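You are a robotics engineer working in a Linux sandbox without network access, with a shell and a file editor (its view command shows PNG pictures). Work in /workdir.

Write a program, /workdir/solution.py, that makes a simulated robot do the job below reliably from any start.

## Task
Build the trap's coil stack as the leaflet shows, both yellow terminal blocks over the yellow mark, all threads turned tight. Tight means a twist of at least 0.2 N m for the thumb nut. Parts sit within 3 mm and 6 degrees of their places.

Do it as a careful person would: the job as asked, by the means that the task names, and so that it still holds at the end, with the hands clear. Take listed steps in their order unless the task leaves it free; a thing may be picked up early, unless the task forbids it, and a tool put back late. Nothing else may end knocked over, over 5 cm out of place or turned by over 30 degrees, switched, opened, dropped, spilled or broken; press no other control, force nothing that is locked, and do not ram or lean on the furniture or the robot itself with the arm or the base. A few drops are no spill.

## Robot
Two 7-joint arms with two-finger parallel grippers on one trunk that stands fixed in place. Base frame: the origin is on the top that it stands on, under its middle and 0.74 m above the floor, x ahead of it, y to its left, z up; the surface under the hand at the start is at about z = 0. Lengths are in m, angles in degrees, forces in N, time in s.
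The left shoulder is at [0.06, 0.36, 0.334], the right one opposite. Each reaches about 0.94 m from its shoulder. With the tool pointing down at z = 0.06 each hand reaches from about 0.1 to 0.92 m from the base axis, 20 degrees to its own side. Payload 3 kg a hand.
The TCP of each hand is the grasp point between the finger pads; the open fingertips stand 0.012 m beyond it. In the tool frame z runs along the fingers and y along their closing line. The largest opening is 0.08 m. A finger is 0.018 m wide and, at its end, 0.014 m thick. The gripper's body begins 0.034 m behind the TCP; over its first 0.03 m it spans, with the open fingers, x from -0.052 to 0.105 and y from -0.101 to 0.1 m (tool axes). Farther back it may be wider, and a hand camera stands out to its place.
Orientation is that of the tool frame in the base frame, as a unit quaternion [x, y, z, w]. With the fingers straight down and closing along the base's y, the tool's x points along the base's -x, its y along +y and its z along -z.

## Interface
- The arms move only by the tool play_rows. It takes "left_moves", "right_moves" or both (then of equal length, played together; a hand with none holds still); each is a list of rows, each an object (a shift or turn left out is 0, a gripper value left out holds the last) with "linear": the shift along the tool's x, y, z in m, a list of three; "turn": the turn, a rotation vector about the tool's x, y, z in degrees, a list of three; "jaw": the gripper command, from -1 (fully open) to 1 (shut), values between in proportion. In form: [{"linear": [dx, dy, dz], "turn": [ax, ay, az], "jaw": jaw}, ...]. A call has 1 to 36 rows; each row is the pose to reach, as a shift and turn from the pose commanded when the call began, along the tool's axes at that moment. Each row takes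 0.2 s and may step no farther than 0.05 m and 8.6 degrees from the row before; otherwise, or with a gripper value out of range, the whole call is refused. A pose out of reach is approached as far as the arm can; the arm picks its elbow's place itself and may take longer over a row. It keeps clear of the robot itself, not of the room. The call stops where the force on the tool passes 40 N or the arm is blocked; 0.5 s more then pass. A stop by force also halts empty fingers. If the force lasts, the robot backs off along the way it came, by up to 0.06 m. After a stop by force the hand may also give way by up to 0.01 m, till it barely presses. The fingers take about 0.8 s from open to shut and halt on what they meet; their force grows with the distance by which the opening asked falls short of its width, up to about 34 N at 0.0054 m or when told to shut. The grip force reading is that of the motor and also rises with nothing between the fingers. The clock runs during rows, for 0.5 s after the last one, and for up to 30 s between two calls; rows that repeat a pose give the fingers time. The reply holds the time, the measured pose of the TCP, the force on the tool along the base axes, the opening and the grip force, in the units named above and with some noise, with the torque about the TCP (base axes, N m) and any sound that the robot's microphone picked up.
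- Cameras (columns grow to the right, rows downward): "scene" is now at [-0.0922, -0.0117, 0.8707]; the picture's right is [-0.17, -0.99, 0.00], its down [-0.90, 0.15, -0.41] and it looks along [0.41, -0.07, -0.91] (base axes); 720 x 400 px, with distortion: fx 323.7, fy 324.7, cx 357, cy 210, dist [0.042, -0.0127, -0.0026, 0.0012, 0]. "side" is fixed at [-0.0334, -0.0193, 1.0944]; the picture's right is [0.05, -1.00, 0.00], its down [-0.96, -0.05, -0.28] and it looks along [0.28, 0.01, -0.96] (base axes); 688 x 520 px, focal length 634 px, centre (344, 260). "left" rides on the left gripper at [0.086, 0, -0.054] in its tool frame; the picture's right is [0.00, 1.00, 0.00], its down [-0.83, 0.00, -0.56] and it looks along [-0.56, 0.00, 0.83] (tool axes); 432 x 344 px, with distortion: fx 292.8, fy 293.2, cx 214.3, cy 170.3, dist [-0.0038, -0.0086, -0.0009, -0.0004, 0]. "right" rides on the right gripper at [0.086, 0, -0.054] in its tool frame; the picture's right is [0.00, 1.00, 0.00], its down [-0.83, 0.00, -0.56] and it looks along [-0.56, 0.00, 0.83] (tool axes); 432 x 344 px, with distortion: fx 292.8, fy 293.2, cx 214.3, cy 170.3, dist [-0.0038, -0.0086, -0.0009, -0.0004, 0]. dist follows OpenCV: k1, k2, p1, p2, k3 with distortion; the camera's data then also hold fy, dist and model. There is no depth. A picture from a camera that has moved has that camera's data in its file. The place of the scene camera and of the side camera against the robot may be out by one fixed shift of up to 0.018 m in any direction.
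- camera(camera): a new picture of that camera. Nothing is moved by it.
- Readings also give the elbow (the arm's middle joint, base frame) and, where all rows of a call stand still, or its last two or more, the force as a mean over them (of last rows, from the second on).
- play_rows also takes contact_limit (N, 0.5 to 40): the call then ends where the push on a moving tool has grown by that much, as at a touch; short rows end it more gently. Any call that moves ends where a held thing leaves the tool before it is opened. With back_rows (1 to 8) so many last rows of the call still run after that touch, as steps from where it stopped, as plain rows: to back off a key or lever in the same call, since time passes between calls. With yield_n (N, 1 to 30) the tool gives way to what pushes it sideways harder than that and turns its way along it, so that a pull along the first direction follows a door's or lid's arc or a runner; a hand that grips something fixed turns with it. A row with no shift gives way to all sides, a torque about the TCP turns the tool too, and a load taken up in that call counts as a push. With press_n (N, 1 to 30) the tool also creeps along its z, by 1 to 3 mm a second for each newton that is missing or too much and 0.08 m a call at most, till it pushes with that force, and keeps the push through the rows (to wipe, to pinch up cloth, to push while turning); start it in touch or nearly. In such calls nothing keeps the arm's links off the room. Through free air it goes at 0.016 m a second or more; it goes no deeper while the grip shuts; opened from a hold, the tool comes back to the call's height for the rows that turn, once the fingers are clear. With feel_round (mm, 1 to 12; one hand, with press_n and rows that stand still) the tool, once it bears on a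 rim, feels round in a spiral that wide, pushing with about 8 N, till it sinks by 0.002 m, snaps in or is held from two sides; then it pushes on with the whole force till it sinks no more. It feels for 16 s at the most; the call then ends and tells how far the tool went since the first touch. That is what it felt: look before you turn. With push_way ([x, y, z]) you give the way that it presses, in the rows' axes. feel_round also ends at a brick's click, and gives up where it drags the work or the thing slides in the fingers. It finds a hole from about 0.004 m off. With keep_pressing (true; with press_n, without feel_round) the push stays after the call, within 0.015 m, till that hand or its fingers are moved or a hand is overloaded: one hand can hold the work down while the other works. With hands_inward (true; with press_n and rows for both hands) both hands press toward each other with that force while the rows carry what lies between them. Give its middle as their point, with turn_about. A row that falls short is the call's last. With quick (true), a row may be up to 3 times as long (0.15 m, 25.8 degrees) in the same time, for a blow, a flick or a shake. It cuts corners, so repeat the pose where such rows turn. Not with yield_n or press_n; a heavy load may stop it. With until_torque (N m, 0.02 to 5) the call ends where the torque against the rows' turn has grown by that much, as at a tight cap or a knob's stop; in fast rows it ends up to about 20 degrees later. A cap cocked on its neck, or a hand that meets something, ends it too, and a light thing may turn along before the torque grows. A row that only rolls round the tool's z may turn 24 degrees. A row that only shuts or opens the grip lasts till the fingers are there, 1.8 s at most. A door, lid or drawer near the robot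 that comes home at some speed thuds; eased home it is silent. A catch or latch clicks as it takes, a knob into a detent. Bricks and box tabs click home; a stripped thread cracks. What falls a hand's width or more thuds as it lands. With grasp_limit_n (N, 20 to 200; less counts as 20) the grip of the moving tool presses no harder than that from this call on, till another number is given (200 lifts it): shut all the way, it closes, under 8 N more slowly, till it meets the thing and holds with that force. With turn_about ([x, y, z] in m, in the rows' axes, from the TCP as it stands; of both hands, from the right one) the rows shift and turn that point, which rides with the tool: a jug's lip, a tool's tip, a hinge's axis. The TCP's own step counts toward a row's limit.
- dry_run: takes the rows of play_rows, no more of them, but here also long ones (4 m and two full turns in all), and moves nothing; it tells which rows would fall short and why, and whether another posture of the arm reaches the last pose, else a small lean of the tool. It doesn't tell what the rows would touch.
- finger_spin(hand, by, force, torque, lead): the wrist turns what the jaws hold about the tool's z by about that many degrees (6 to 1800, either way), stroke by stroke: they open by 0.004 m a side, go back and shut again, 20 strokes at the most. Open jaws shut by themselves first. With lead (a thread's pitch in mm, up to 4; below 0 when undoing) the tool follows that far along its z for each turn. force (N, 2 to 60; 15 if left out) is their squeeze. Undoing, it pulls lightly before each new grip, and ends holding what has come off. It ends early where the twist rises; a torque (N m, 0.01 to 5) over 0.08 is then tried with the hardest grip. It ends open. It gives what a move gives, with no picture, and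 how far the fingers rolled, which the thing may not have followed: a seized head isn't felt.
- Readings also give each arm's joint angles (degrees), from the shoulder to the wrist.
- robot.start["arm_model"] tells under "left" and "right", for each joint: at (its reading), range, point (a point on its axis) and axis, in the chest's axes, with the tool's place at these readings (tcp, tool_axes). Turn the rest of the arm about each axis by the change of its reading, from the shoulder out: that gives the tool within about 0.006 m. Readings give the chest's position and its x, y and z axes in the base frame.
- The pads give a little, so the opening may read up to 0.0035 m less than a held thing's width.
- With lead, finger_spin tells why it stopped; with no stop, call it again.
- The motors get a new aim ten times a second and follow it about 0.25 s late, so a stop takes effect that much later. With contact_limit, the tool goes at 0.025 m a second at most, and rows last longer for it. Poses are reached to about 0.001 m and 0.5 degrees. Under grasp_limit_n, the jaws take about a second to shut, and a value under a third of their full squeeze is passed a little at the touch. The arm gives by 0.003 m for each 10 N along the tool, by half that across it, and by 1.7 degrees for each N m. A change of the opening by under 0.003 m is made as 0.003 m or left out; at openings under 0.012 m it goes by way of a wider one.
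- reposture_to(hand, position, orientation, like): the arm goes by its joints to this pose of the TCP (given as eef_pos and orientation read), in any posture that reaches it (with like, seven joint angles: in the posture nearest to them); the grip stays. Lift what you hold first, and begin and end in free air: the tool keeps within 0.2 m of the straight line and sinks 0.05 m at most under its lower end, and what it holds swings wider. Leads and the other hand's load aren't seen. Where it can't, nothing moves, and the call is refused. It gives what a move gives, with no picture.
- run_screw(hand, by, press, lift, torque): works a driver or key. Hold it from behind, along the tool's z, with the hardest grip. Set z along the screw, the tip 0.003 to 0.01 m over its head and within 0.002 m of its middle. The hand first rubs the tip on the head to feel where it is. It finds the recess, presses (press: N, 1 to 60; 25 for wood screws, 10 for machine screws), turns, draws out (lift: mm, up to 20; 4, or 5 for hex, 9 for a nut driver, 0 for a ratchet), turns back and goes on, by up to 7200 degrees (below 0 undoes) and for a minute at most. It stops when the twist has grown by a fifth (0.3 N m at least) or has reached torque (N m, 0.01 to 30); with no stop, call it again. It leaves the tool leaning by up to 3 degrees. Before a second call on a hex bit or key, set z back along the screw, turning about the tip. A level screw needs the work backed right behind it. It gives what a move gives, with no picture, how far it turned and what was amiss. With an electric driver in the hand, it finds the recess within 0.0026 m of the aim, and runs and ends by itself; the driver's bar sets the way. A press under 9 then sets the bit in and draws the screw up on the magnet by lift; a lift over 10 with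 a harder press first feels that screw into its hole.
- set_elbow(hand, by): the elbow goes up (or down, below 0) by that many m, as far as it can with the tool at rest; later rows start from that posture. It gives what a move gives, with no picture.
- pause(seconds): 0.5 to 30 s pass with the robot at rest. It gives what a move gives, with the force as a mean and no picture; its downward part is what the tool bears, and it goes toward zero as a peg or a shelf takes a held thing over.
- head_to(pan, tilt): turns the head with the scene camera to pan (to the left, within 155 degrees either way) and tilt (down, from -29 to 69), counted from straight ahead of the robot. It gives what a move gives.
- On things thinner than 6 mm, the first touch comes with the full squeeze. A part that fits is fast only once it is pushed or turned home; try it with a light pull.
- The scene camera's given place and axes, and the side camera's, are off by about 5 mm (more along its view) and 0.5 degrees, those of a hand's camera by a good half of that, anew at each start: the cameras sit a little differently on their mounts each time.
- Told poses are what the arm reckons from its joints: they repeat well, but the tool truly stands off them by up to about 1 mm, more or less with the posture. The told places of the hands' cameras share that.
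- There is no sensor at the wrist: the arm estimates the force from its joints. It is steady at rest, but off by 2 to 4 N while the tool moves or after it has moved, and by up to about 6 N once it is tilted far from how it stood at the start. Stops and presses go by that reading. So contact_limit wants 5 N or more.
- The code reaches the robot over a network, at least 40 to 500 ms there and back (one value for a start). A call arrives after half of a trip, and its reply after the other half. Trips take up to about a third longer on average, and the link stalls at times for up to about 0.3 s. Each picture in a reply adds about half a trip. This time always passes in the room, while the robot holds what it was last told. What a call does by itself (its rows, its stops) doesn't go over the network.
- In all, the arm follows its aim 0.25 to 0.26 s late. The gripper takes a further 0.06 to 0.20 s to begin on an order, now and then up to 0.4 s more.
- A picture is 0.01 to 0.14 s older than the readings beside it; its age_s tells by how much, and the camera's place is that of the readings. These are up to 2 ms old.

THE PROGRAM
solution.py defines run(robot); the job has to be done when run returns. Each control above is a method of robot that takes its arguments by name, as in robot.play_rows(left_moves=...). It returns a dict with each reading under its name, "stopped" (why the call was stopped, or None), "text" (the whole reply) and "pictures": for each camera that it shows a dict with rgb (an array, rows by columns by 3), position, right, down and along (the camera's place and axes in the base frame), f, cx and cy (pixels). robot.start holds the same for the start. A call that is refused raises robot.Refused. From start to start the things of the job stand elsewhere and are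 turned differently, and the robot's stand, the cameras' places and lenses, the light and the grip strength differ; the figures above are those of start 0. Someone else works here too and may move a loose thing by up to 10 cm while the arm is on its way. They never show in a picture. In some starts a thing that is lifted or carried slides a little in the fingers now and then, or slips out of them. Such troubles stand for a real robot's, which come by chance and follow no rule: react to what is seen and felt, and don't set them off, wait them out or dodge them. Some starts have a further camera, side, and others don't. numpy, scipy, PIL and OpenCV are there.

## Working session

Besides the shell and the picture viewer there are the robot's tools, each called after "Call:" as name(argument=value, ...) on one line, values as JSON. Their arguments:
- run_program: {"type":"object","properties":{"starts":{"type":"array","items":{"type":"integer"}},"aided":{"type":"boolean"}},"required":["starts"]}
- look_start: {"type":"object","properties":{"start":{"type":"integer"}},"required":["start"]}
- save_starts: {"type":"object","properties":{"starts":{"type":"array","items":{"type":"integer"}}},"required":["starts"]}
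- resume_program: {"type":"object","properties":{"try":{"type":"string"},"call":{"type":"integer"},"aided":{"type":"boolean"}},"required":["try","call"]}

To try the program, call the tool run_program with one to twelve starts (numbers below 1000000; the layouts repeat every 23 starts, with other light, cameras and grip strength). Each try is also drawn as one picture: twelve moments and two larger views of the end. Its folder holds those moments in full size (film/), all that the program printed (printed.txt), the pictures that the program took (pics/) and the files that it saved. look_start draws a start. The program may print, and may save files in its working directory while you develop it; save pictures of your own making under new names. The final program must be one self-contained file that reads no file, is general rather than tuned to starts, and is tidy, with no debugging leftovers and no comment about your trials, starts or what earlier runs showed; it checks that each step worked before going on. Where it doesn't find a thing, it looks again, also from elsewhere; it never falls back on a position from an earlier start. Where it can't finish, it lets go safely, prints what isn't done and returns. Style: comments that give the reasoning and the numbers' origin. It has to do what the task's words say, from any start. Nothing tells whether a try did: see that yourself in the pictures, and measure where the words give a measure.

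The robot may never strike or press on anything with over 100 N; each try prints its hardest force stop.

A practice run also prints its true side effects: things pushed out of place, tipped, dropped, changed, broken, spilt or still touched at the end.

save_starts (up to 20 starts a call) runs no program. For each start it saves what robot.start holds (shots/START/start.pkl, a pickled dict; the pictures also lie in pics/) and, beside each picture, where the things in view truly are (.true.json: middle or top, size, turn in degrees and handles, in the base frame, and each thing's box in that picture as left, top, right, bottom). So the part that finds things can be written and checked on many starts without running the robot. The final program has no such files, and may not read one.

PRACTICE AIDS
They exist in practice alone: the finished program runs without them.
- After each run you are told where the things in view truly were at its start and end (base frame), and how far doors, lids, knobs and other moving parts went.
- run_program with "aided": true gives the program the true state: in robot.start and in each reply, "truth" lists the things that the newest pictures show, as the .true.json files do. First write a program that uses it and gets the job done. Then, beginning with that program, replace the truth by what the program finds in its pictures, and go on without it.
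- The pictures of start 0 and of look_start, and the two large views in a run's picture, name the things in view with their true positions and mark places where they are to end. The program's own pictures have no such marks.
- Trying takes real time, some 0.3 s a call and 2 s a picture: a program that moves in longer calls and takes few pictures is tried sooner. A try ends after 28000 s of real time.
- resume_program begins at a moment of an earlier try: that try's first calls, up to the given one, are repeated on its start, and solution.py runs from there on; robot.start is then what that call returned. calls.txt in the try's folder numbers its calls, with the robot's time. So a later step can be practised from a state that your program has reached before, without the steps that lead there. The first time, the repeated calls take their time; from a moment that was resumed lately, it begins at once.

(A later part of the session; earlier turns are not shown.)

```bash
cd /workdir && grep -n "PRINT\|REFUSED\|DRY\|dq=[1-9][0-9]" runs/019_start127/log.txt | cut -c1-260
```

```text
237:[ 270.8|   380] REFUSED reposture_to it found no way there; nothing moved [ 49. -12.  16. 139.  18.  76.  26.] -> [ 34. -76.   1. 135.   7. 118.   1.]
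242:[ 280.5|   389] #167 repost r  p=[ 159.4 -124.3  478.2] F=[1.7, 0.8, -2.0] gap=30.2/0.1 dq=42.7 q=[ 45. -79.  16. 154.   9.  73.  45.]  stopped: the arm was blocked (forearm on something outside)
243:[ 280.5|   389] PRINT Looking from elsewhere: the right arm was stopped on its way: stopped (right hand): the arm was blocked (forearm on something outside); the commanded pose is now the measured one.
246:[ 282.0|   391] REFUSED reposture_to it found no way there; nothing moved [ 83. -65.   1. 141. -22.  86.  71.] -> [ 11. -53.  83. 125.  55.  74.  68.]
249:[ 283.5|   393] REFUSED reposture_to it found no way there; nothing moved [ 83. -65.  17. 130. -15.  81.  75.] -> [ 11. -53.  83. 125.  55.  74.  68.]
251:[ 283.5|   393] REFUSED reposture_to it found no way there; nothing moved [ 83. -65.  17. 130. -15.  81.  75.] -> [ 58. -62.  44. 132.  14.  71.  60.]
254:[ 286.0|   395] REFUSED reposture_to it found no way there; nothing moved [ 38. -53.  70. 120.  42.  73.  74.] -> [ 11. -53.  83. 125.  55.  74.  68.]
255:[ 286.0|   395] PRINT Looking from elsewhere: no way was found for the right arm.
257:[ 288.8|   398] #171 repost r  p=[-106.9 -387.7  790.5] F=[1.0, 2.5, -2.2] gap=30.2/0.0 dq=25.0 q=[ 45. -79.   8.  83.  11. 126.  41.]  
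271:[ 304.4|   417] REFUSED reposture_to it found no way there; nothing moved [  88.    7.   34.  121.   -5.   53. -175.] -> [ 131.   18.  -19.  139.   14.   25. -183.]
273:[ 304.4|   417] REFUSED reposture_to it found no way there; nothing moved [  88.    7.   34.  121.   -5.   53. -175.] -> [ 100.    6.   19.  138.    2.   41. -172.]
276:[ 305.9|   418] REFUSED reposture_to it found no way there; nothing moved [ 112.   17.   10.  133.   10.   40. -172.] -> [ 131.   18.  -19.  139.   14.   25. -183.]
279:[ 307.3|   420] REFUSED reposture_to it found no way there; nothing moved [ 122.   -1.   12.  148.   16.   44. -186.] -> [ 131.   18.  -19.  139.   14.   25. -183.]
280:[ 307.3|   420] PRINT Trying again: no way was found for the left arm.
282:[ 307.3|   422] REFUSED reposture_to it found no way there; nothing moved [ 122.   -1.   12.  148.   16.   44. -186.] -> [ 129.   17.  -17.  140.   13.   24. -167.]
285:[ 309.5|   423] REFUSED reposture_to it found no way there; nothing moved [ 122.    2.   13.  144.   29.   48. -184.] -> [ 129.   17.  -17.  140.   13.   24. -167.]
287:[ 309.5|   423] REFUSED reposture_to it found no way there; nothing moved [ 122.    2.   13.  144.   29.   48. -184.] -> [ 122.    1.   -4.  124.   12.   41. -174.]
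289:[ 309.5|   423] REFUSED reposture_to it found no way there; nothing moved [ 122.    2.   13.  144.   29.   48. -184.] -> [ 128.    2.  -13.  136.   29.   42. -162.]
290:[ 309.5|   423] PRINT Trying again: no way was found for the left arm.
292:[ 309.5|   425] REFUSED reposture_to it found no way there; nothing moved [ 122.    2.   13.  144.   29.   48. -184.] -> [ 125.   17.  -14.  140.   10.   24. -195.]
295:[ 312.1|   427] REFUSED reposture_to it found no way there; nothing moved [ 121.   18.   10.  123.   11.   29. -202.] -> [ 125.   17.  -14.  140.   10.   24. -195.]
298:[ 313.3|   428] REFUSED reposture_to it found no way there; nothing moved [ 110.   11.    6.  120.   13.   30. -201.] -> [ 125.   17.  -14.  140.   10.   24. -195.]
301:[ 314.6|   429] REFUSED reposture_to it found no way there; nothing moved [ 127.    4.   -8.  122.    5.   39. -197.] -> [ 125.   17.  -14.  140.   10.   24. -195.]
302:[ 314.6|   429] PRINT Trying again: no way was found for the left arm.
304:[ 314.6|   434] REFUSED reposture_to it found no way there; nothing moved [ 127.    4.   -8.  122.    5.   39. -197.] -> [ 131.   23.  -21.  126.   14.   48. -183.]
307:[ 318.6|   436] REFUSED reposture_to it found no way there; nothing moved [ 139.   16.  -22.  107.   13.   44. -204.] -> [ 131.   23.  -21.  126.   14.   48. -183.]
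309:[ 320.2|   438] #187 repost l  p=[-383.9  -61.5   71.3] F=[0.7, -0.8, 0.8] gap=55.0/0.1 dq=11.6 q=[ 148.   35.  -11.  111.    4.   37. -206.]  
310:[ 320.2|   438] REFUSED reposture_to it found no way there; nothing moved [ 136.   34.    1.  111.   -7.   37. -198.] -> [ 131.   23.  -21.  126.   14.   48. -183.]
312:[ 320.2|   438] REFUSED reposture_to it found no way there; nothing moved [ 136.   34.    1.  111.   -7.   37. -198.] -> [ 126.   16.   -8.  118.   13.   30. -168.]
313:[ 320.2|   438] PRINT Trying again: no way was found for the left arm.
316:[ 321.2|   443] REFUSED reposture_to it found no way there; nothing moved [ 133.   32.    4.  111.  -10.   39. -197.] -> [ 134.   24.  -25.  127.   21.   48. -175.]
319:[ 324.9|   444] REFUSED reposture_to it found no way there; nothing moved [ 137.   28.    7.  112.   -1.   35. -203.] -> [ 134.   24.  -25.  127.   21.   48. -175.]
322:[ 326.5|   446] REFUSED reposture_to it found no way there; nothing moved [ 149.   22.  -16.  112.   14.   42. -190.] -> [ 134.   24.  -25.  127.   21.   48. -175.]
324:[ 328.1|   447] #191 repost l  p=[-507.8 -109.5  220.5] F=[3.5, 2.0, 0.2] gap=55.0/0.0 dq=11.0 q=[ 161.   35.  -24.   94.   19.   39. -182.]  
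325:[ 328.1|   447] REFUSED reposture_to it found no way there; nothing moved [ 152.   33.  -13.   94.    9.   38. -176.] -> [ 134.   24.  -25.  127.   21.   48. -175.]
326:[ 328.1|   447] PRINT Trying again: no way was found for the left arm.
328:[ 328.1|   453] REFUSED reposture_to it found no way there; nothing moved [ 152.   33.  -13.   94.    9.   38. -176.] -> [ 128.   23.  -18.  127.    7.   47. -192.]
331:[ 332.4|   454] REFUSED reposture_to it found no way there; nothing moved [ 148.   19.  -17.  125.   11.   43. -172.] -> [ 128.   23.  -18.  127.    7.   47. -192.]
334:[ 334.0|   456] REFUSED reposture_to it found no way there; nothing moved [ 156.   15.   -5.  118.  -14.   54. -160.] -> [ 128.   23.  -18.  127.    7.   47. -192.]
337:[ 335.2|   457] REFUSED reposture_to it found no way there; nothing moved [ 148.   14.   -4.  126.   -5.   46. -170.] -> [ 128.   23.  -18.  127.    7.   47. -192.]
338:[ 335.2|   457] PRINT Trying again: no way was found for the left arm.
340:[ 335.2|   463] REFUSED reposture_to it found no way there; nothing moved [ 148.   14.   -4.  126.   -5.   46. -170.] -> [ 123.   22.  -11.  128.   -1.   45. -199.]
343:[ 339.7|   464] REFUSED reposture_to it found no way there; nothing moved [ 131.   22.   -4.  116.   -6.   54. -205.] -> [ 123.   22.  -11.  128.   -1.   45. -199.]
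346:[ 341.2|   466] REFUSED reposture_to it found no way there; nothing moved [ 124.   38.   16.  101.  -17.   51. -195.] -> [ 123.   22.  -11.  128.   -1.   45. -199.]
348:[ 341.2|   466] REFUSED reposture_to it found no way there; nothing moved [ 124.   38.   16.  101.  -17.   51. -195.] -> [ 118.   36.   -2.  102.   -5.   58. -198.]
349:[ 341.2|   466] PRINT Trying again: no way was found for the left arm.
353:[ 344.8|   472] REFUSED reposture_to it found no way there; nothing moved [ 119.   31.   22.  101.  -16.   59. -195.] -> [ 150.   28.  -43.  127.   37.   51. -172.]
356:[ 346.5|   473] REFUSED reposture_to it found no way there; nothing moved [ 149.    8.   -7.  121.    9.   66. -185.] -> [ 150.   28.  -43.  127.   37.   51. -172.]
359:[ 348.0|   475] REFUSED reposture_to it found no way there; nothing moved [ 149.  -15.  -15.  128.   19.   59. -179.] -> [ 150.   28.  -43.  127.   37.   51. -172.]
362:[ 350.1|   477] REFUSED reposture_to it found no way there; nothing moved [ 155.   26.  -23.  120.   20.   70. -176.] -> [ 150.   28.  -43.  127.   37.   51. -172.]
363:[ 350.1|   477] PRINT Trying again: no way was found for the left arm.
365:[ 350.1|   481] REFUSED reposture_to it found no way there; nothing moved [ 155.   26.  -23.  120.   20.   70. -176.] -> [119.  20.  -5. 131. -15.  40. -37.]
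368:[ 356.0|   485] REFUSED reposture_to it found no way there; nothing moved [122.  22.   6. 130.  -3.  42. -63.] -> [119.  20.  -5. 131. -15.  40. -37.]
371:[ 357.5|   487] REFUSED reposture_to it found no way there; nothing moved [125.  11.   4. 143.  -2.  51. -35.] -> [119.  20.  -5. 131. -15.  40. -37.]
373:[ 357.5|   487] REFUSED reposture_to it found no way there; nothing moved [125.  11.   4. 143.  -2.  51. -35.] -> [116.  18.   5. 125.   4.  46. -28.]
374:[ 357.5|   487] PRINT Trying again: no way was found for the left arm.
376:[ 357.5|   492] REFUSED reposture_to it found no way there; nothing moved [125.  11.   4. 143.  -2.  51. -35.] -> [118.  21.  -5. 129. -10.  43. -27.]
378:[ 357.5|   492] REFUSED reposture_to it found no way there; nothing moved [125.  11.   4. 143.  -2.  51. -35.] -> [115.  25.   7. 125.  -7.  31. -29.]
381:[ 361.6|   493] REFUSED reposture_to it found no way there; nothing moved [131.  -3.  14. 151.   3.  52. -38.] -> [118.  21.  -5. 129. -10.  43. -27.]
384:[ 363.1|   495] REFUSED reposture_to it found no way there; nothing moved [122.  13.   3. 140.  -4.  41. -29.] -> [118.  21.  -5. 129. -10.  43. -27.]
385:[ 363.1|   495] PRINT Trying again: no way was found for the left arm.
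387:[ 363.1|   498] REFUSED reposture_to it found no way there; nothing moved [122.  13.   3. 140.  -4.  41. -29.] -> [ 64. -21.  55. 137.  34.  48.  34.]
390:[ 366.8|   499] REFUSED reposture_to it found no way there; nothing moved [110.   6.  14. 138.   8.  42. -14.] -> [ 58. -24.  61. 136.  40.  49.  41.]
392:[ 368.3|   501] #206 repost l  p=[-228.8  -56.9  243.8] F=[2.7, 1.4, -1.3] gap=55.0/0.0 dq=13.6 q=[ 95.  -2.  28. 136.  17.  42.  10.]  
393:[ 368.3|   501] REFUSED reposture_to it found no way there; nothing moved [108.  -2.  14. 136.  16.  42.  10.] -> [ 57. -28.  61. 135.  44.  48.  53.]
405:[ 380.5|   517] REFUSED reposture_to it found no way there; nothing moved [  5. -53. 108. 134.  71.  53.  96.] -> [ 78. -78.  12. 132.  -6.  90.  49.]
407:[ 380.5|   521] REFUSED reposture_to it found no way there; nothing moved [  5. -53. 108. 134.  71.  53.  96.] -> [  7. -46.  95. 129.  60.  48.  79.]
410:[ 388.7|   530] REFUSED reposture_to it found no way there; nothing moved [ 14. -49. 103. 125.  74.  50.  64.] -> [ 10. -39.  87. 127.  70.  61.  56.]
419:[ 402.2|   549] #222 repost l  p=[-60.2 105.3 477. ] F=[-0.9, 3.5, 0.2] gap=41.2/40.0 dq=47.5 q=[ 92. -90.  32. 168.  10.  51.  38.]  
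420:[ 402.2|   549] PRINT Trying again: no way was found for the left arm.
423:[ 405.8|   555] #223 repost l  p=[375.3 244.2 678. ] F=[0.7, 3.9, 2.4] gap=41.2/39.8 dq=24.5 q=[111. -86. -19. 134. -76.  95.  87.]  
427:[ 410.8|   563] REFUSED reposture_to it found no way there; nothing moved [-11. -18.  31. 148.  73.  14.  38.] -> [-67.  12.  57. 157. 149. -19.  19.]
430:[ 412.1|   566] REFUSED reposture_to it found no way there; nothing moved [-20. -18.  31. 145.  86.   6.  32.] -> [-67.  12.  57. 157. 149. -19.  19.]
448:[ 433.9|   595] REFUSED reposture_to it found no way there; nothing moved [-65.  11.  54. 156. 151. -19.  69.] -> [-17.  -6.  31. 158.  77.  12.  59.]
453:[ 441.8|   607] #242 repost l  p=[347.6 -20.7 177.2] F=[4.1, 2.1, -2.6] gap=40.3/39.2 dq=14.2 q=[ 44.   1.   9. 144.  -7.  30.  58.]  
456:[ 443.1|   612] PRINT Trying again: the clamp plate cannot be made out in the fingers.
504:[ 492.6|   688] #277 repost l  p=[275.5  -5.5 126.6] F=[3.6, 3.1, 0.1] gap=0.0/32.3 dq=31.0 q=[ 30. -16.  15. 154.   6.  42. -50.]  stopped: the held thing left the tool heard: thud
505:[ 492.6|   688] PRINT Trying again: the thumb nut slipped out of the fingers.
587:[ 890.5|  1229] #337 repost r  p=[277.7 212.6 127.4] F=[5.4, -0.7, 3.9] gap=0.0/32.3 dq=44.1 q=[ 50.  19.   6. 110.  -3.  51.  57.]  stopped: the held thing left the tool
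588:[ 890.5|  1229] PRINT Trying again: the thumb nut slipped out of the fingers.
591:[ 892.7|  1231] PRINT Trying again: the right arm fell short of its aim.
629:[1095.5|  1565] #366 repost r  p=[  83.4 -343.7  938.3] F=[4.0, 3.3, 0.3] gap=40.1/0.1 dq=32.6 q=[ 25. -53.  13.  69. -28. 112. -10.]  
644:[1115.7|  1594] #377 repost r  p=[-168.4 -159.6  554.4] F=[3.9, 3.4, -1.2] gap=25.2/42.2 dq=13.5 q=[ 59. -70.  57. 115.  -6. 112.  56.]  
645:[1115.7|  1595] REFUSED reposture_to it found no way there; nothing moved [ 69. -57.  58. 115. -13. 114.  68.] -> [ 48. -64.  20. 138. -13. 109.  81.]
647:[1115.7|  1596] REFUSED reposture_to it found no way there; nothing moved [ 69. -57.  58. 115. -13. 114.  68.] -> [ 62. -37.  52. 111. -13. 106.  70.]
650:[1118.0|  1599] REFUSED reposture_to it found no way there; nothing moved [ 65. -47.  56. 117. -17. 107.  70.] -> [ 63. -45.  52. 131. -18. 102.  68.]
655:[1125.3|  1611] #382 repost r  p=[  46.5 -265.9  729.4] F=[1.2, 3.0, -2.4] gap=25.2/42.3 dq=29.7 q=[ 63. -93.  -3. 133.  24.  81.  74.]  
656:[1125.3|  1611] PRINT Trying again: no way was found for the right arm.
659:[1129.4|  1621] REFUSED reposture_to it found no way there; nothing moved [ 21. -32.  23. 138.  89.  34.  20.] -> [  7.  23.  57. 147. 135. -27. -17.]
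662:[1130.6|  1624] REFUSED reposture_to it found no way there; nothing moved [ 19. -27.  26. 139.  96.  22.  16.] -> [  7.  23.  57. 147. 135. -27. -17.]
703:[1329.9|  1930] PRINT The stack is built and its four nuts are tight.
704:[1329.9|  1930] PRINT end t=1330 real=1930
```

```bash
cd /workdir && for s in 116 117 133 134 123 126 129 130 132; do echo == $s; grep -n "PRINT\|REFUSED\|DRY\|dq=[1-9][0-9]" runs/019_start$s/log.txt | cut -c1-220; done
```

```text
== 116
33:[  61.7|    99] PRINT Trying again: the red coil slipped out of the fingers.
75:[ 119.0|   196] #52 repost r  p=[190.1  63.7 114. ] F=[1.0, 1.6, -0.4] gap=0.0/24.0 dq=26.4 q=[ 33.   4.  35. 141. -13.  38. -20.]  stopped: the held thing left the tool
76:[ 119.0|   196] PRINT Trying again: the cell cradle slipped out of the fingers.
120:[ 174.1|   270] #83 repost l  p=[350.2  50.4 152.8] F=[0.4, 1.7, 1.1] gap=21.4/20.0 dq=13.2 q=[ 13.  -2.  34. 152.   2.  30. -44.]  
360:[ 734.8|  1093] PRINT The thumb nut did not go on; aiming anew.
369:[ 745.8|  1108] PRINT The thumb nut did not go on; aiming anew.
398:[ 934.5|  1409] DRY left hand would fall short: row 1, 2 (row 1: the arm would meet the robot's body; short by 0.027 m and 0.0 degrees; no clear posture reaches the last pose from here; it d
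399:[ 934.5|  1410] DRY left hand would fall short: row 1, 2 (row 1: the arm would meet the robot's body; short by 0.022 m and 10.0 degrees; no clear posture reaches the last pose from here; it 
400:[ 934.5|  1410] PRINT Trying again: the thumb nut needs another grip.
453:[1149.1|  1769] PRINT The stack is built and its four nuts are tight.
454:[1149.1|  1769] PRINT end t=1149 real=1769
== 117
80:[ 117.4|   172] PRINT Trying again: the glass cell slipped out of the fingers.
228:[ 299.4|   411] REFUSED reposture_to it found no way there; nothing moved [ 41.  24.  16.  98. -12.  80. -42.] -> [ 62.  43.  28.  70. -20.  72. -90.]
231:[ 301.4|   413] REFUSED reposture_to it found no way there; nothing moved [ 28.  17.  50. 107. -22.  63. -60.] -> [ 62.  43.  28.  70. -20.  72. -90.]
234:[ 303.6|   416] REFUSED reposture_to it found no way there; nothing moved [ 37.  48.  32.  69. -21.  65. -90.] -> [ 62.  43.  28.  70. -20.  72. -90.]
237:[ 305.0|   417] REFUSED reposture_to it found no way there; nothing moved [ 45.  40.  18.  73.  -9.  64. -85.] -> [ 62.  43.  28.  70. -20.  72. -90.]
238:[ 305.0|   417] PRINT Looking from elsewhere: no way was found for the left arm.
245:[ 311.4|   425] PRINT Trying again: neither arm can reach the spacer sleeve.
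289:[ 368.4|   500] REFUSED reposture_to it found no way there; nothing moved [ 26.  13.  21.  95. -12.  96. -67.] -> [ 62.  43.  28.  70. -20.  72. -90.]
292:[ 370.0|   502] REFUSED reposture_to it found no way there; nothing moved [ 44.   5.  12. 107. -15.  88. -69.] -> [ 62.  43.  28.  70. -20.  72. -90.]
295:[ 371.6|   503] REFUSED reposture_to it found no way there; nothing moved [ 43.  -8.  27. 126. -30.  84. -83.] -> [ 62.  43.  28.  70. -20.  72. -90.]
298:[ 372.9|   504] REFUSED reposture_to it found no way there; nothing moved [ 45.   0.  32. 120. -40.  83. -75.] -> [ 62.  43.  28.  70. -20.  72. -90.]
299:[ 372.9|   504] PRINT Looking from elsewhere: no way was found for the left arm.
506:[1228.2|  1810] PRINT The stack is built and its four nuts are tight.
507:[1228.2|  1810] PRINT end t=1228 real=1810
== 133
61:[  97.1|   149] PRINT Trying again: the cell cradle cannot go on as it is held.
114:[ 159.9|   231] PRINT The glass cell did not go on; aiming anew.
126:[ 170.7|   248] PRINT The glass cell did not go on; aiming anew.
137:[ 182.7|   269] PRINT The glass cell did not go on; aiming anew.
139:[ 185.1|   272] PRINT Trying again: the glass cell does not go on.
182:[ 234.8|   332] PRINT Trying again: the jaws shut to 0 mm, which is not a spacer sleeve.
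409:[ 813.3|  1095] #288 repost r  p=[ 412.8 -372.9   70.2] F=[-0.5, -0.6, -1.2] gap=0.0/29.2 dq=30.0 q=[ 62.   5. -32. 141.  32.  43.   8.]  stopped: the held thing left the tool
410:[ 813.3|  1095] PRINT Trying again: the thumb nut slipped out of the fingers.
491:[1076.3|  1468] REFUSED reposture_to it found no way there; nothing moved [-101.    8.   56.  160.  155.  -17.   54.] -> [-65. -24.  68. 164. 113.  22.  -2.]
493:[1076.3|  1469] REFUSED reposture_to it found no way there; nothing moved [-101.    8.   56.  160.  155.  -17.   54.] -> [-75. -25.  72. 164. 141.   1.  14.]
495:[1076.3|  1470] REFUSED reposture_to it found no way there; nothing moved [-101.    8.   56.  160.  155.  -17.   54.] -> [-81. -20.  86. 145. 151. -17.  49.]
497:[1076.3|  1471] REFUSED reposture_to it found no way there; nothing moved [-101.    8.   56.  160.  155.  -17.   54.] -> [-78.  -7.  62. 150. 126.   8.  18.]
498:[1076.3|  1471] PRINT Trying again: no way was found for the right arm.
536:[1295.6|  1823] PRINT The stack is built and its four nuts are tight.
537:[1295.6|  1823] PRINT end t=1296 real=1823
== 134
41:[  70.6|   112] PRINT The red coil did not go on; aiming anew.
88:[ 129.0|   196] PRINT Trying again: the jaws shut to 0 mm, which is not a glass cell.
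98:[ 140.1|   209] PRINT Trying again: the glass cell is not where it was.
337:[ 698.1|   998] REFUSED reposture_to it found no way there; nothing moved [ 32.  -9.  27. 162.  10.  26. -31.] -> [  40.  -77.   16.  136.   31.  100. -164.]
345:[ 718.4|  1010] #240 repost l  p=[162.4 126.6 455.8] F=[-0.7, -0.2, 2.4] gap=40.0/0.1 dq=60.0 q=[  50.  -92.   22.  170.   11.   59. -175.]  
348:[ 725.6|  1015] #242 repost l  p=[ 55.9 242.6 544.7] F=[-3.2, 0.5, 2.2] gap=40.0/0.0 dq=174.5 q=[ 131.  -96.   16.  155.  -35.  102. -152.]  
357:[ 737.2|  1025] REFUSED reposture_to it found no way there; nothing moved [  16.  -24.  117.  116.   64.   94. -138.] -> [ -14.  -65.  103.  127.   73.   80. -194.]
358:[ 737.2|  1025] PRINT Trying again: no way was found for the left arm.
373:[ 758.2|  1050] REFUSED reposture_to it found no way there; nothing moved [  27.  -36.   97.  121.   28.   83. -150.] -> [  61.  -64.   15.  106.   54.  120. -148.]
375:[ 758.2|  1054] REFUSED reposture_to it found no way there; nothing moved [  27.  -36.   97.  121.   28.   83. -150.] -> [  36.  -42.   66.  119.   27.   96. -141.]
382:[ 768.7|  1064] REFUSED reposture_to it found no way there; nothing moved [100. -29.  64. 102.  47.  74. -68.] -> [ 81. -77.   6. 126.  47.  90. -74.]
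384:[ 768.7|  1065] REFUSED reposture_to it found no way there; nothing moved [100. -29.  64. 102.  47.  74. -68.] -> [ 68. -21.  49. 101.  47.  76. -68.]
385:[ 768.7|  1065] PRINT Trying again: no way was found for the left arm.
407:[ 804.6|  1108] REFUSED reposture_to it found no way there; nothing moved [-74.   8.  48. 159. 158. -17. -20.] -> [-16.   4.  27. 156.  79.   6. -54.]
410:[ 806.3|  1110] REFUSED reposture_to it found no way there; nothing moved [-64.   6.  46. 156. 137. -10. -23.] -> [-11.   2.  26. 155.  69.   9. -55.]
414:[ 814.6|  1121] #282 repost l  p=[335.6  45.9 144.3] F=[0.7, 0.8, 0.9] gap=25.1/30.9 dq=24.3 q=[ 42.  -1.   7. 153.   0.  28. -87.]  
445:[1003.4|  1402] PRINT Trying again: the thumb nut slipped out of the fingers.
505:[1238.1|  1796] PRINT The stack is built and its four nuts are tight.
506:[1238.1|  1796] PRINT end t=1238 real=1796
== 123
254:[ 328.1|   460] PRINT Trying again: the clamp plate slipped out of the fingers.
393:[ 980.7|  1429] REFUSED reposture_to it found no way there; nothing moved [ -18.   20.  -57.  151. -137.  -24.  -39.] -> [-23. -19.  11. 159. -33.  18. -49.]
396:[ 982.5|  1432] REFUSED reposture_to it found no way there; nothing moved [ -19.   13.  -47.  141. -123.  -10.  -38.] -> [-24. -22.  16. 154. -26.  25. -49.]
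398:[ 982.5|  1433] REFUSED reposture_to it found no way there; nothing moved [ -19.   13.  -47.  141. -123.  -10.  -38.] -> [-16.   2.  -9. 136. -67.   9. -42.]
423:[1169.4|  1762] PRINT The stack is built and its four nuts are tight.
424:[1169.4|  1762] PRINT end t=1169 real=1762
== 126
45:[  81.6|   127] REFUSED reposture_to it found no way there; nothing moved [  7.  11.  76. 139. -79.  67.  89.] -> [ 41.  35.  23. 125. -50.  -1.  18.]
62:[ 107.1|   165] #47 repost r  p=[350.2 -51.3 146.6] F=[2.6, 1.8, -2.4] gap=73.8/45.1 dq=11.3 q=[   8.   -1.   39.  152.    1.   29. -134.]  
184:[ 230.7|   332] #128 repost r  p=[313.6  -4.1 158.8] F=[1.5, -0.5, 1.6] gap=13.9/45.0 dq=10.9 q=[ 45.  -1.   9. 149.   0.  31.  24.]  
433:[ 970.5|  1396] REFUSED reposture_to it found no way there; nothing moved [  -2.   12.  -54.  157. -150.  -18.  -25.] -> [ 15.   1. -20. 160. -72.   4. -14.]
436:[ 972.5|  1400] REFUSED reposture_to it found no way there; nothing moved [   3.    8.  -41.  150. -121.   -3.  -28.] -> [ 33.  -9.  14. 163.   5.  26.  -3.]
461:[1156.0|  1713] PRINT The stack is built and its four nuts are tight.
462:[1156.0|  1713] PRINT end t=1156 real=1713
== 129
368:[1038.5|  1518] PRINT The stack is built and its four nuts are tight.
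369:[1038.5|  1518] PRINT end t=1038 real=1518
== 130
70:[ 120.5|   176] PRINT Trying again: the jaws shut to 0 mm, which is not a cell cradle.
404:[1162.8|  1673] PRINT The stack is built and its four nuts are tight.
405:[1162.8|  1673] PRINT end t=1163 real=1673
== 132
373:[1073.8|  1557] PRINT The stack is built and its four nuts are tight.
374:[1073.8|  1557] PRINT end t=1074 real=1557
```

```bash
cd /workdir && cat dev/t_dq.py; sed -n 228,262p runs/019_start127/log.txt | cut -c1-240; sed -n 394,470p runs/019_start127/log.txt | cut -c1-240
```

```text
from lib import *
import re
rows=[]
for f in sorted(glob.glob('/workdir/runs/01[3-9]*/log.txt')+glob.glob('/workdir/runs/02*/log.txt')):
    last={}
    for l in open(f):
        m=re.search(r'repost (\w) .*dq=([\d.]+) q=\[([^\]]*)\]',l)
        if m:
            q=np.array(m[3].split(),float); rows.append((f.split('/')[-2],m[1],float(m[2]),q,last.get(m[1]))); last[m[1]]=q; h=m[1]
        m=re.search(r'REFUSED.*\[([^\]]*)\] -> \[([^\]]*)\]',l)
        if m: rows.append((f.split('/')[-2],'?',-1,np.array(m[2].split(),float),np.array(m[1].split(),float)))
K=Linkage(-1)
def feat(q):
    ax,o=K.links(q); w=o[4]-K.shoulder
    piv=np.array([ax[i][:,(2,1)[i%2]] for i in range(7)]); Jm=np.vstack([np.cross(piv,o[6]-np.array(o)).T,piv.T*.3]); 
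    sp=Space(K,[],[],.04); th,it=sp.room(q[None])
    return np.hypot(*w[:2]),np.linalg.svd(Jm)[1][-1],room_to_limits(q),th[0],it[0]
pickle.dump(rows,open('/tmp/rows.pkl','wb'))
dq=np.array([r[2] for r in rows]); print(len(rows),(dq<0).sum(),np.percentile(dq[dq>=0],[50,90,99,99.9]))
for r in rows:
    if r[2]>12: print(r[0],r[1],r[2],r[3],r[4],np.round(feat(r[3]),3))
seen=set()
for r in rows:
    if r[2]<0 and r[0]>'019' and tuple(r[3]) not in seen: seen.add(tuple(r[3])); print('REF',r[0][4:],r[4].astype(int),r[3].astype(int),np.round(feat(r[3]),3))
[ 265.1|   370] #159 camera right
[ 265.1|   371]   note (0.3s) nut 179.1,230.5,-0 m0.57; nut 420.0,33.9,-0 m0.43
[ 268.3|   374] #160 repost r  p=[ 309.6 -128.1  276.4] F=[1.0, -1.1, 1.8] gap=30.2/0.0 dq=1.9 q=[ 23. -18.  22. 143.  -0.  78. -17.]  
[ 268.3|   375] #161 camera right
[ 268.3|   375]   note (0.2s) nut 419.4,34.0,0 m0.55; nut 127.4,-102.4,0 m0.18
[ 270.8|   378] #162 repost r  p=[176.3   6.7 276.6] F=[0.4, -1.8, 1.4] gap=30.2/0.0 dq=1.4 q=[ 50. -13.  15. 139.  18.  75.  27.]  
[ 270.8|   378] #163 camera right
[ 270.8|   379]   note (0.2s) nut 6.7,163.0,-0 m0.59; nut 127.4,-102.6,-0 m0.52; nut 178.3,232.2,0 m0.51
[ 270.8|   379]   route (0.2s) 4 postures
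[ 270.8|   380] REFUSED reposture_to it found no way there; nothing moved [ 49. -12.  16. 139.  18.  76.  26.] -> [ 34. -76.   1. 135.   7. 118.   1.]
[ 270.8|   381]   route (1.2s) 17 postures
[ 273.8|   383] #164 repost r  p=[160.  -18.2 242.1] F=[0.4, -0.3, 1.9] gap=30.2/0.1 dq=0.2 q=[ 36. -12.  29. 142.  20.  76.  28.]  
[ 275.3|   384] #165 repost r  p=[182.8 -43.7 269.6] F=[0.3, -0.9, 1.1] gap=30.2/0.0 dq=0.4 q=[ 34. -37.  31. 159.  31.  60.  32.]  
[ 276.6|   385] #166 repost r  p=[ 243.4 -163.5  259.9] F=[1.1, -0.7, 0.4] gap=30.2/0.0 dq=0.3 q=[ 32. -51.  21. 171.  11.  60.  26.]  
[ 280.5|   389] #167 repost r  p=[ 159.4 -124.3  478.2] F=[1.7, 0.8, -2.0] gap=30.2/0.1 dq=42.7 q=[ 45. -79.  16. 154.   9.  73.  45.]  stopped: the arm was blocked (forearm on something outside)
[ 280.5|   389] PRINT Looking from elsewhere: the right arm was stopped on its way: stopped (right hand): the arm was blocked (forearm on something outside); the commanded pose is now the measured one.
[ 280.5|   389]   route (0.0s) 3 postures
[ 282.0|   391] #168 repost r  p=[ 159.2 -124.5  557.9] F=[-1.0, 1.4, -0.8] gap=30.2/0.1 dq=4.6 q=[ 88. -65.  -1. 141. -25.  87.  74.]  
[ 282.0|   391] REFUSED reposture_to it found no way there; nothing moved [ 83. -65.   1. 141. -22.  86.  71.] -> [ 11. -53.  83. 125.  55.  74.  68.]
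[ 282.0|   391]   route (0.0s) 3 postures
[ 283.5|   392] #169 repost r  p=[  16.9 -104.4  655.6] F=[1.7, 1.8, -2.0] gap=30.2/0.1 dq=6.5 q=[ 77. -67.  19. 131. -10.  80.  70.]  
[ 283.5|   393] REFUSED reposture_to it found no way there; nothing moved [ 83. -65.  17. 130. -15.  81.  75.] -> [ 11. -53.  83. 125.  55.  74.  68.]
[ 283.5|   393]   route (0.0s) 3 postures
[ 283.5|   393] REFUSED reposture_to it found no way there; nothing moved [ 83. -65.  17. 130. -15.  81.  75.] -> [ 58. -62.  44. 132.  14.  71.  60.]
[ 283.5|   393]   route (0.0s) 3 postures
[ 286.0|   395] #170 repost r  p=[-239.8   73.8  394.2] F=[-0.2, 0.5, -0.6] gap=30.2/0.0 dq=1.3 q=[ 38. -54.  70. 120.  43.  73.  74.]  
[ 286.0|   395] REFUSED reposture_to it found no way there; nothing moved [ 38. -53.  70. 120.  42.  73.  74.] -> [ 11. -53.  83. 125.  55.  74.  68.]
[ 286.0|   395] PRINT Looking from elsewhere: no way was found for the right arm.
[ 286.0|   396]   route (0.3s) 3 postures
[ 288.8|   398] #171 repost r  p=[-106.9 -387.7  790.5] F=[1.0, 2.5, -2.2] gap=30.2/0.0 dq=25.0 q=[ 45. -79.   8.  83.  11. 126.  41.]  
[ 288.8|   398]   route (0.0s) 3 postures
[ 289.8|   399] #172 repost r  p=[ -75.7 -431.7  794.4] F=[1.0, 3.1, -2.4] gap=30.2/0.0 dq=1.5 q=[ 62. -77.  16.  83.  -9. 126.  51.]  
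[ 292.6|   402] #173 repost r  p=[ 279.9 -280.1  629.4] F=[-0.1, -0.3, 0.3] gap=30.2/0.0 dq=0.6 q=[ 20. -47.   0. 114.   0. 113.   0.]  
[ 292.6|   402]   route (0.1s) 3 postures
[ 295.5|   404] #174 repost l  p=[-34.  139.7 326.6] F=[2.9, 0.2, 3.4] gap=80.0/0.1 dq=1.8 q=[ 71. -75.  43. 162.  27.  87. -40.]  
[ 368.3|   501]   route (0.0s) 3 postures
[ 369.9|   502] #207 repost l  p=[-228.6   51.9  258.6] F=[1.8, -1.5, -1.8] gap=55.0/0.1 dq=0.8 q=[ 87. -16.  39. 143.  32.  60.  30.]  
[ 373.0|   505] #208 repost l  p=[-106.2  -98.    88.3] F=[2.1, 1.2, 1.6] gap=55.0/0.1 dq=1.2 q=[  6. -55. 108. 134.  72.  55.  96.]  
[ 373.0|   506] #209 camera left
[ 373.0|   506]   note (0.5s) clamp -105.9,-97.3,122 m0.45
[ 374.8|   508] #210 play_r l  p=[-105.3  -97.    53.7] F=[2.0, -1.6, -1.0] gap=55.0/0.1   
[ 377.6|   510] #211 play_r l {'contact_limit': 7} p=[-106.2  -97.2   18.5] F=[2.2, -0.7, 0.6] gap=55.0/0.1   
[ 379.2|   512] #212 play_r l {'grasp_limit_n': 200} p=[-106.2  -97.2   18.5] F=[2.0, 1.0, 2.7] gap=41.8/42.0   
[ 380.5|   513] #213 play_r l  p=[-105.5  -96.6   88.9] F=[2.7, 0.7, -3.0] gap=41.6/41.8   
[ 380.5|   513]   choose_entry (0.0s) cost 2.63 turn 180 drop 0.0
[ 380.5|   515]   route (1.5s) 4 postures
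[ 380.5|   517] REFUSED reposture_to it found no way there; nothing moved [  5. -53. 108. 134.  71.  53.  96.] -> [ 78. -78.  12. 132.  -6.  90.  49.]
[ 380.5|   519]   route (1.6s) 17 postures
[ 380.5|   521] REFUSED reposture_to it found no way there; nothing moved [  5. -53. 108. 134.  71.  53.  96.] -> [  7. -46.  95. 129.  60.  48.  79.]
[ 380.5|   524]   route (3.5s) 23 postures
[ 388.7|   530] #214 repost l  p=[-243.9 -134.1  176.4] F=[2.8, 2.4, -2.2] gap=41.6/41.3 dq=1.4 q=[ 15. -50. 102. 125.  76.  51.  63.]  
[ 388.7|   530] REFUSED reposture_to it found no way there; nothing moved [ 14. -49. 103. 125.  74.  50.  64.] -> [ 10. -39.  87. 127.  70.  61.  56.]
[ 388.7|   531]   route (1.0s) 14 postures
[ 391.2|   534] #215 repost l  p=[-265.7 -181.5  381.5] F=[1.2, 3.8, -3.2] gap=41.6/41.3 dq=1.1 q=[ 26. -44.  83. 120.  75.  46.  60.]  
[ 392.2|   535] #216 repost l  p=[-223.6 -199.7  387.2] F=[1.5, 2.3, -1.3] gap=41.2/40.4 dq=1.1 q=[ 26. -49.  83. 123.  78.  35.  62.]  
[ 393.8|   537] #217 repost l  p=[-269.4  -41.4  307.4] F=[3.0, 3.9, -0.9] gap=41.2/40.0 dq=0.2 q=[ 54. -54.  79. 142.  65.  34.  62.]  
[ 395.2|   540] #218 repost l  p=[-214.   -71.9  280.3] F=[0.1, 3.8, -3.2] gap=41.2/39.7 dq=1.4 q=[ 47. -49.  81. 143.  61.  33.  37.]  
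[ 396.3|   541] #219 repost l  p=[-186.7 -100.7  344.8] F=[-0.2, 3.2, -2.5] gap=41.2/39.9 dq=0.3 q=[ 48. -43.  70. 140.  53.  35.  30.]  
[ 397.6|   543] #220 repost l  p=[-247.8   -9.6  278.9] F=[3.0, 1.9, -0.7] gap=41.2/39.7 dq=0.9 q=[ 61. -41.  72. 146.  48.  39.  31.]  
[ 399.6|   546] #221 repost l  p=[-129.5   87.6  329.6] F=[1.3, 2.6, 1.4] gap=41.2/39.9 dq=0.9 q=[ 84. -85.  73. 166.  25.  51.  49.]  
[ 402.2|   549] #222 repost l  p=[-60.2 105.3 477. ] F=[-0.9, 3.5, 0.2] gap=41.2/40.0 dq=47.5 q=[ 92. -90.  32. 168.  10.  51.  38.]  
[ 402.2|   549] PRINT Trying again: no way was found for the left arm.
[ 402.2|   550]   choose_pick (0.9s) left clamp plate at [280. 440.] tilt 0 cost 3.80
[ 402.2|   551]   route (0.4s) 3 postures
[ 405.8|   555] #223 repost l  p=[375.3 244.2 678. ] F=[0.7, 3.9, 2.4] gap=41.2/39.8 dq=24.5 q=[111. -86. -19. 134. -76.  95.  87.]  
[ 405.8|   555]   route (0.0s) 3 postures
[ 408.0|   559] #224 repost l  p=[325.6  54.1 592.3] F=[2.0, 2.3, 0.5] gap=41.2/40.2 dq=0.2 q=[ 46. -49.   3. 139.  -4.  48.  58.]  
[ 410.8|   562] #225 repost l  p=[551.4 234.3 332.3] F=[1.8, 1.9, 2.4] gap=41.2/39.4 dq=0.3 q=[-11. -19.  30. 148.  73.  14.  38.]  
[ 410.8|   563] REFUSED reposture_to it found no way there; nothing moved [-11. -18.  31. 148.  73.  14.  38.] -> [-67.  12.  57. 157. 149. -19.  19.]
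[ 410.8|   563]   route (0.0s) 3 postures
[ 412.1|   565] #226 repost l  p=[576.3 337.4 354.2] F=[0.5, 1.7, 0.6] gap=41.2/40.2 dq=2.1 q=[-22. -18.  33. 145.  87.   7.  32.]  
[ 412.1|   566] REFUSED reposture_to it found no way there; nothing moved [-20. -18.  31. 145.  86.   6.  32.] -> [-67.  12.  57. 157. 149. -19.  19.]
[ 412.1|   566]   route (0.0s) 3 postures
[ 413.9|   568] #227 repost l  p=[369.2 315.5  94.7] F=[1.9, 1.1, 0.0] gap=41.2/39.8 dq=8.7 q=[-43.   1.  64. 163. 112.   2.  18.]  
[ 416.0|   571] #228 repost l  p=[279.9 439.6  88.4] F=[3.8, 1.2, -1.3] gap=41.2/40.0 dq=0.8 q=[-67.  12.  57. 157. 149. -19.  19.]  
[ 417.0|   573] #229 play_r l  p=[279.6 440.1  44.8] F=[3.9, 0.8, -0.4] gap=41.2/40.4   
[ 419.4|   577] #230 play_r l {'contact_limit': 7} p=[280.7 440.   20.4] F=[3.0, 1.2, -2.2] gap=41.2/40.0   row 9: TOUCH
[ 420.4|   578] #231 play_r l  p=[280.1 440.1  20. ] F=[2.6, 1.1, -0.3] gap=55.2/0.1   
[ 421.8|   579] #232 play_r l  p=[278.6 440.   88.4] F=[1.2, 1.8, -1.2] gap=55.2/0.1   
[ 421.8|   582]   choose_pick (2.9s) left clamp plate at [280. 440.] tilt 0 cost 3.52
[ 426.5|   585] #233 repost l  p=[279.7 440.2  88.5] F=[0.9, 2.0, 0.0] gap=55.2/0.0 dq=2.9 q=[-67.  12.  57. 157. 149. -19.  64.]  
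[ 426.5|   586] #234 camera left
[ 426.5|   586]   note (0.4s) clamp 279.1,439.8,83 m0.56
[ 428.2|   588] #235 play_r l  p=[278.6 440.2  53.9] F=[1.8, 2.0, -0.1] gap=55.2/0.0   
[ 431.0|   590] #236 play_r l {'contact_limit': 7} p=[279.2 440.2  18.5] F=[2.6, 0.1, 0.9] gap=55.2/0.1   
[ 432.7|   592] #237 play_r l {'grasp_limit_n': 200} p=[279.2 440.1  18.4] F=[0.8, 2.4, 0.3] gap=40.9/41.6   
[ 433.9|   594] #238 play_r l  p=[278.8 439.7  88.4] F=[2.9, 1.3, -1.8] gap=40.9/41.7   
[ 433.9|   594]   choose_entry (0.0s) cost 2.79 turn 0 drop 0.0
[ 433.9|   594]   route (0.0s) 3 postures
[ 433.9|   595] REFUSED reposture_to it found no way there; nothing moved [-65.  11.  54. 156. 151. -19.  69.] -> [-17.  -6.  31. 158.  77.  12.  59.]
[ 433.9|   595]   route (0.0s) 6 postures
[ 435.6|   597] #239 repost l  p=[313.6 560.  115.6] F=[1.4, 1.1, -2.0] gap=40.9/41.8 dq=3.2 q=[-50.   7.  29. 151. 135. -18.  59.]  
[ 436.7|   598] #240 repost l  p=[333.9 547.8 106.8] F=[1.2, -0.5, -0.3] gap=40.9/41.9 dq=4.9 q=[-41.   7.  25. 155. 121. -14.  59.]  
[ 438.5|   601] #241 repost l  p=[446.6 454.5 104.8] F=[1.1, 1.0, 0.5] gap=40.9/42.1 dq=1.3 q=[-16.   7.  16. 156.  80.  -4.  57.]  
[ 441.8|   607] #242 repost l  p=[347.6 -20.7 177.2] F=[4.1, 2.1, -2.6] gap=40.3/39.2 dq=14.2 q=[ 44.   1.   9. 144.  -7.  30.  58.]  
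[ 443.1|   609] #243 repost l  p=[352.8 141.2 146.3] F=[3.1, 0.6, -2.4] gap=39.3/35.6 dq=1.7 q=[ 30.  -9.   8. 162.   3.  27.  51.]  
[ 443.1|   610] #244 camera left
[ 443.1|   612] PRINT Trying again: the clamp plate cannot be made out in the fingers.
[ 445.9|   616] #245 play_r l  p=[352.9 141.2 158.1] F=[1.8, 1.7, -2.3] gap=39.5/41.2   
[ 445.9|   617]   choose_pick (0.9s) left clamp plate at [520. 320.] tilt 0 cost 1.35
[ 445.9|   617]   route (0.0s) 3 postures
[ 448.2|   621] #246 repost l  p=[352.4 141.  238.2] F=[2.4, 0.8, -1.0] gap=39.5/40.9 dq=0.3 q=[ 29. -24.   8. 159.   4.  46.  49.]  
[ 450.1|   624] #247 repost l  p=[519.7 320.7  88.7] F=[2.0, 2.2, -1.4] gap=39.5/41.2 dq=0.8 q=[  4.  14.   1. 145.  -0.  22.  35.]  
[ 451.1|   625] #248 play_r l  p=[519.9 320.   43.5] F=[2.3, 1.0, -2.1] gap=39.5/41.2   
[ 453.1|   629] #249 play_r l {'contact_limit': 7} p=[520.5 319.9  25.5] F=[1.3, 0.9, -2.2] gap=39.5/41.6   row 7: TOUCH
[ 454.1|   631] #250 play_r l {'contact_limit': 7} p=[520.4 319.9  25.5] F=[2.2, 0.7, -3.4] gap=39.5/41.1   row 2: TOUCH
[ 455.1|   633] #251 play_r l {'contact_limit': 7} p=[520.1 319.8  25.5] F=[1.5, 1.4, -0.5] gap=39.5/40.8   row 2: TOUCH
[ 456.5|   635] #252 play_r l  p=[520.1 319.8  25.5] F=[2.3, 1.1, -1.8] gap=55.4/0.0   
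[ 457.7|   636] #253 play_r l  p=[519.5 320.2  88.1] F=[2.0, -0.5, -0.9] gap=55.4/0.0   
[ 457.7|   637]   choose_pick (1.0s) left clamp plate at [520. 320.] tilt 0 cost 1.29
[ 459.5|   639] #254 repost l  p=[519.7 319.9  89. ] F=[1.5, -0.5, -0.6] gap=55.4/0.1 dq=1.1 q=[  4.  14.   1. 145.  -0.  22.  35.]  
[ 459.5|   639] #255 camera left
```

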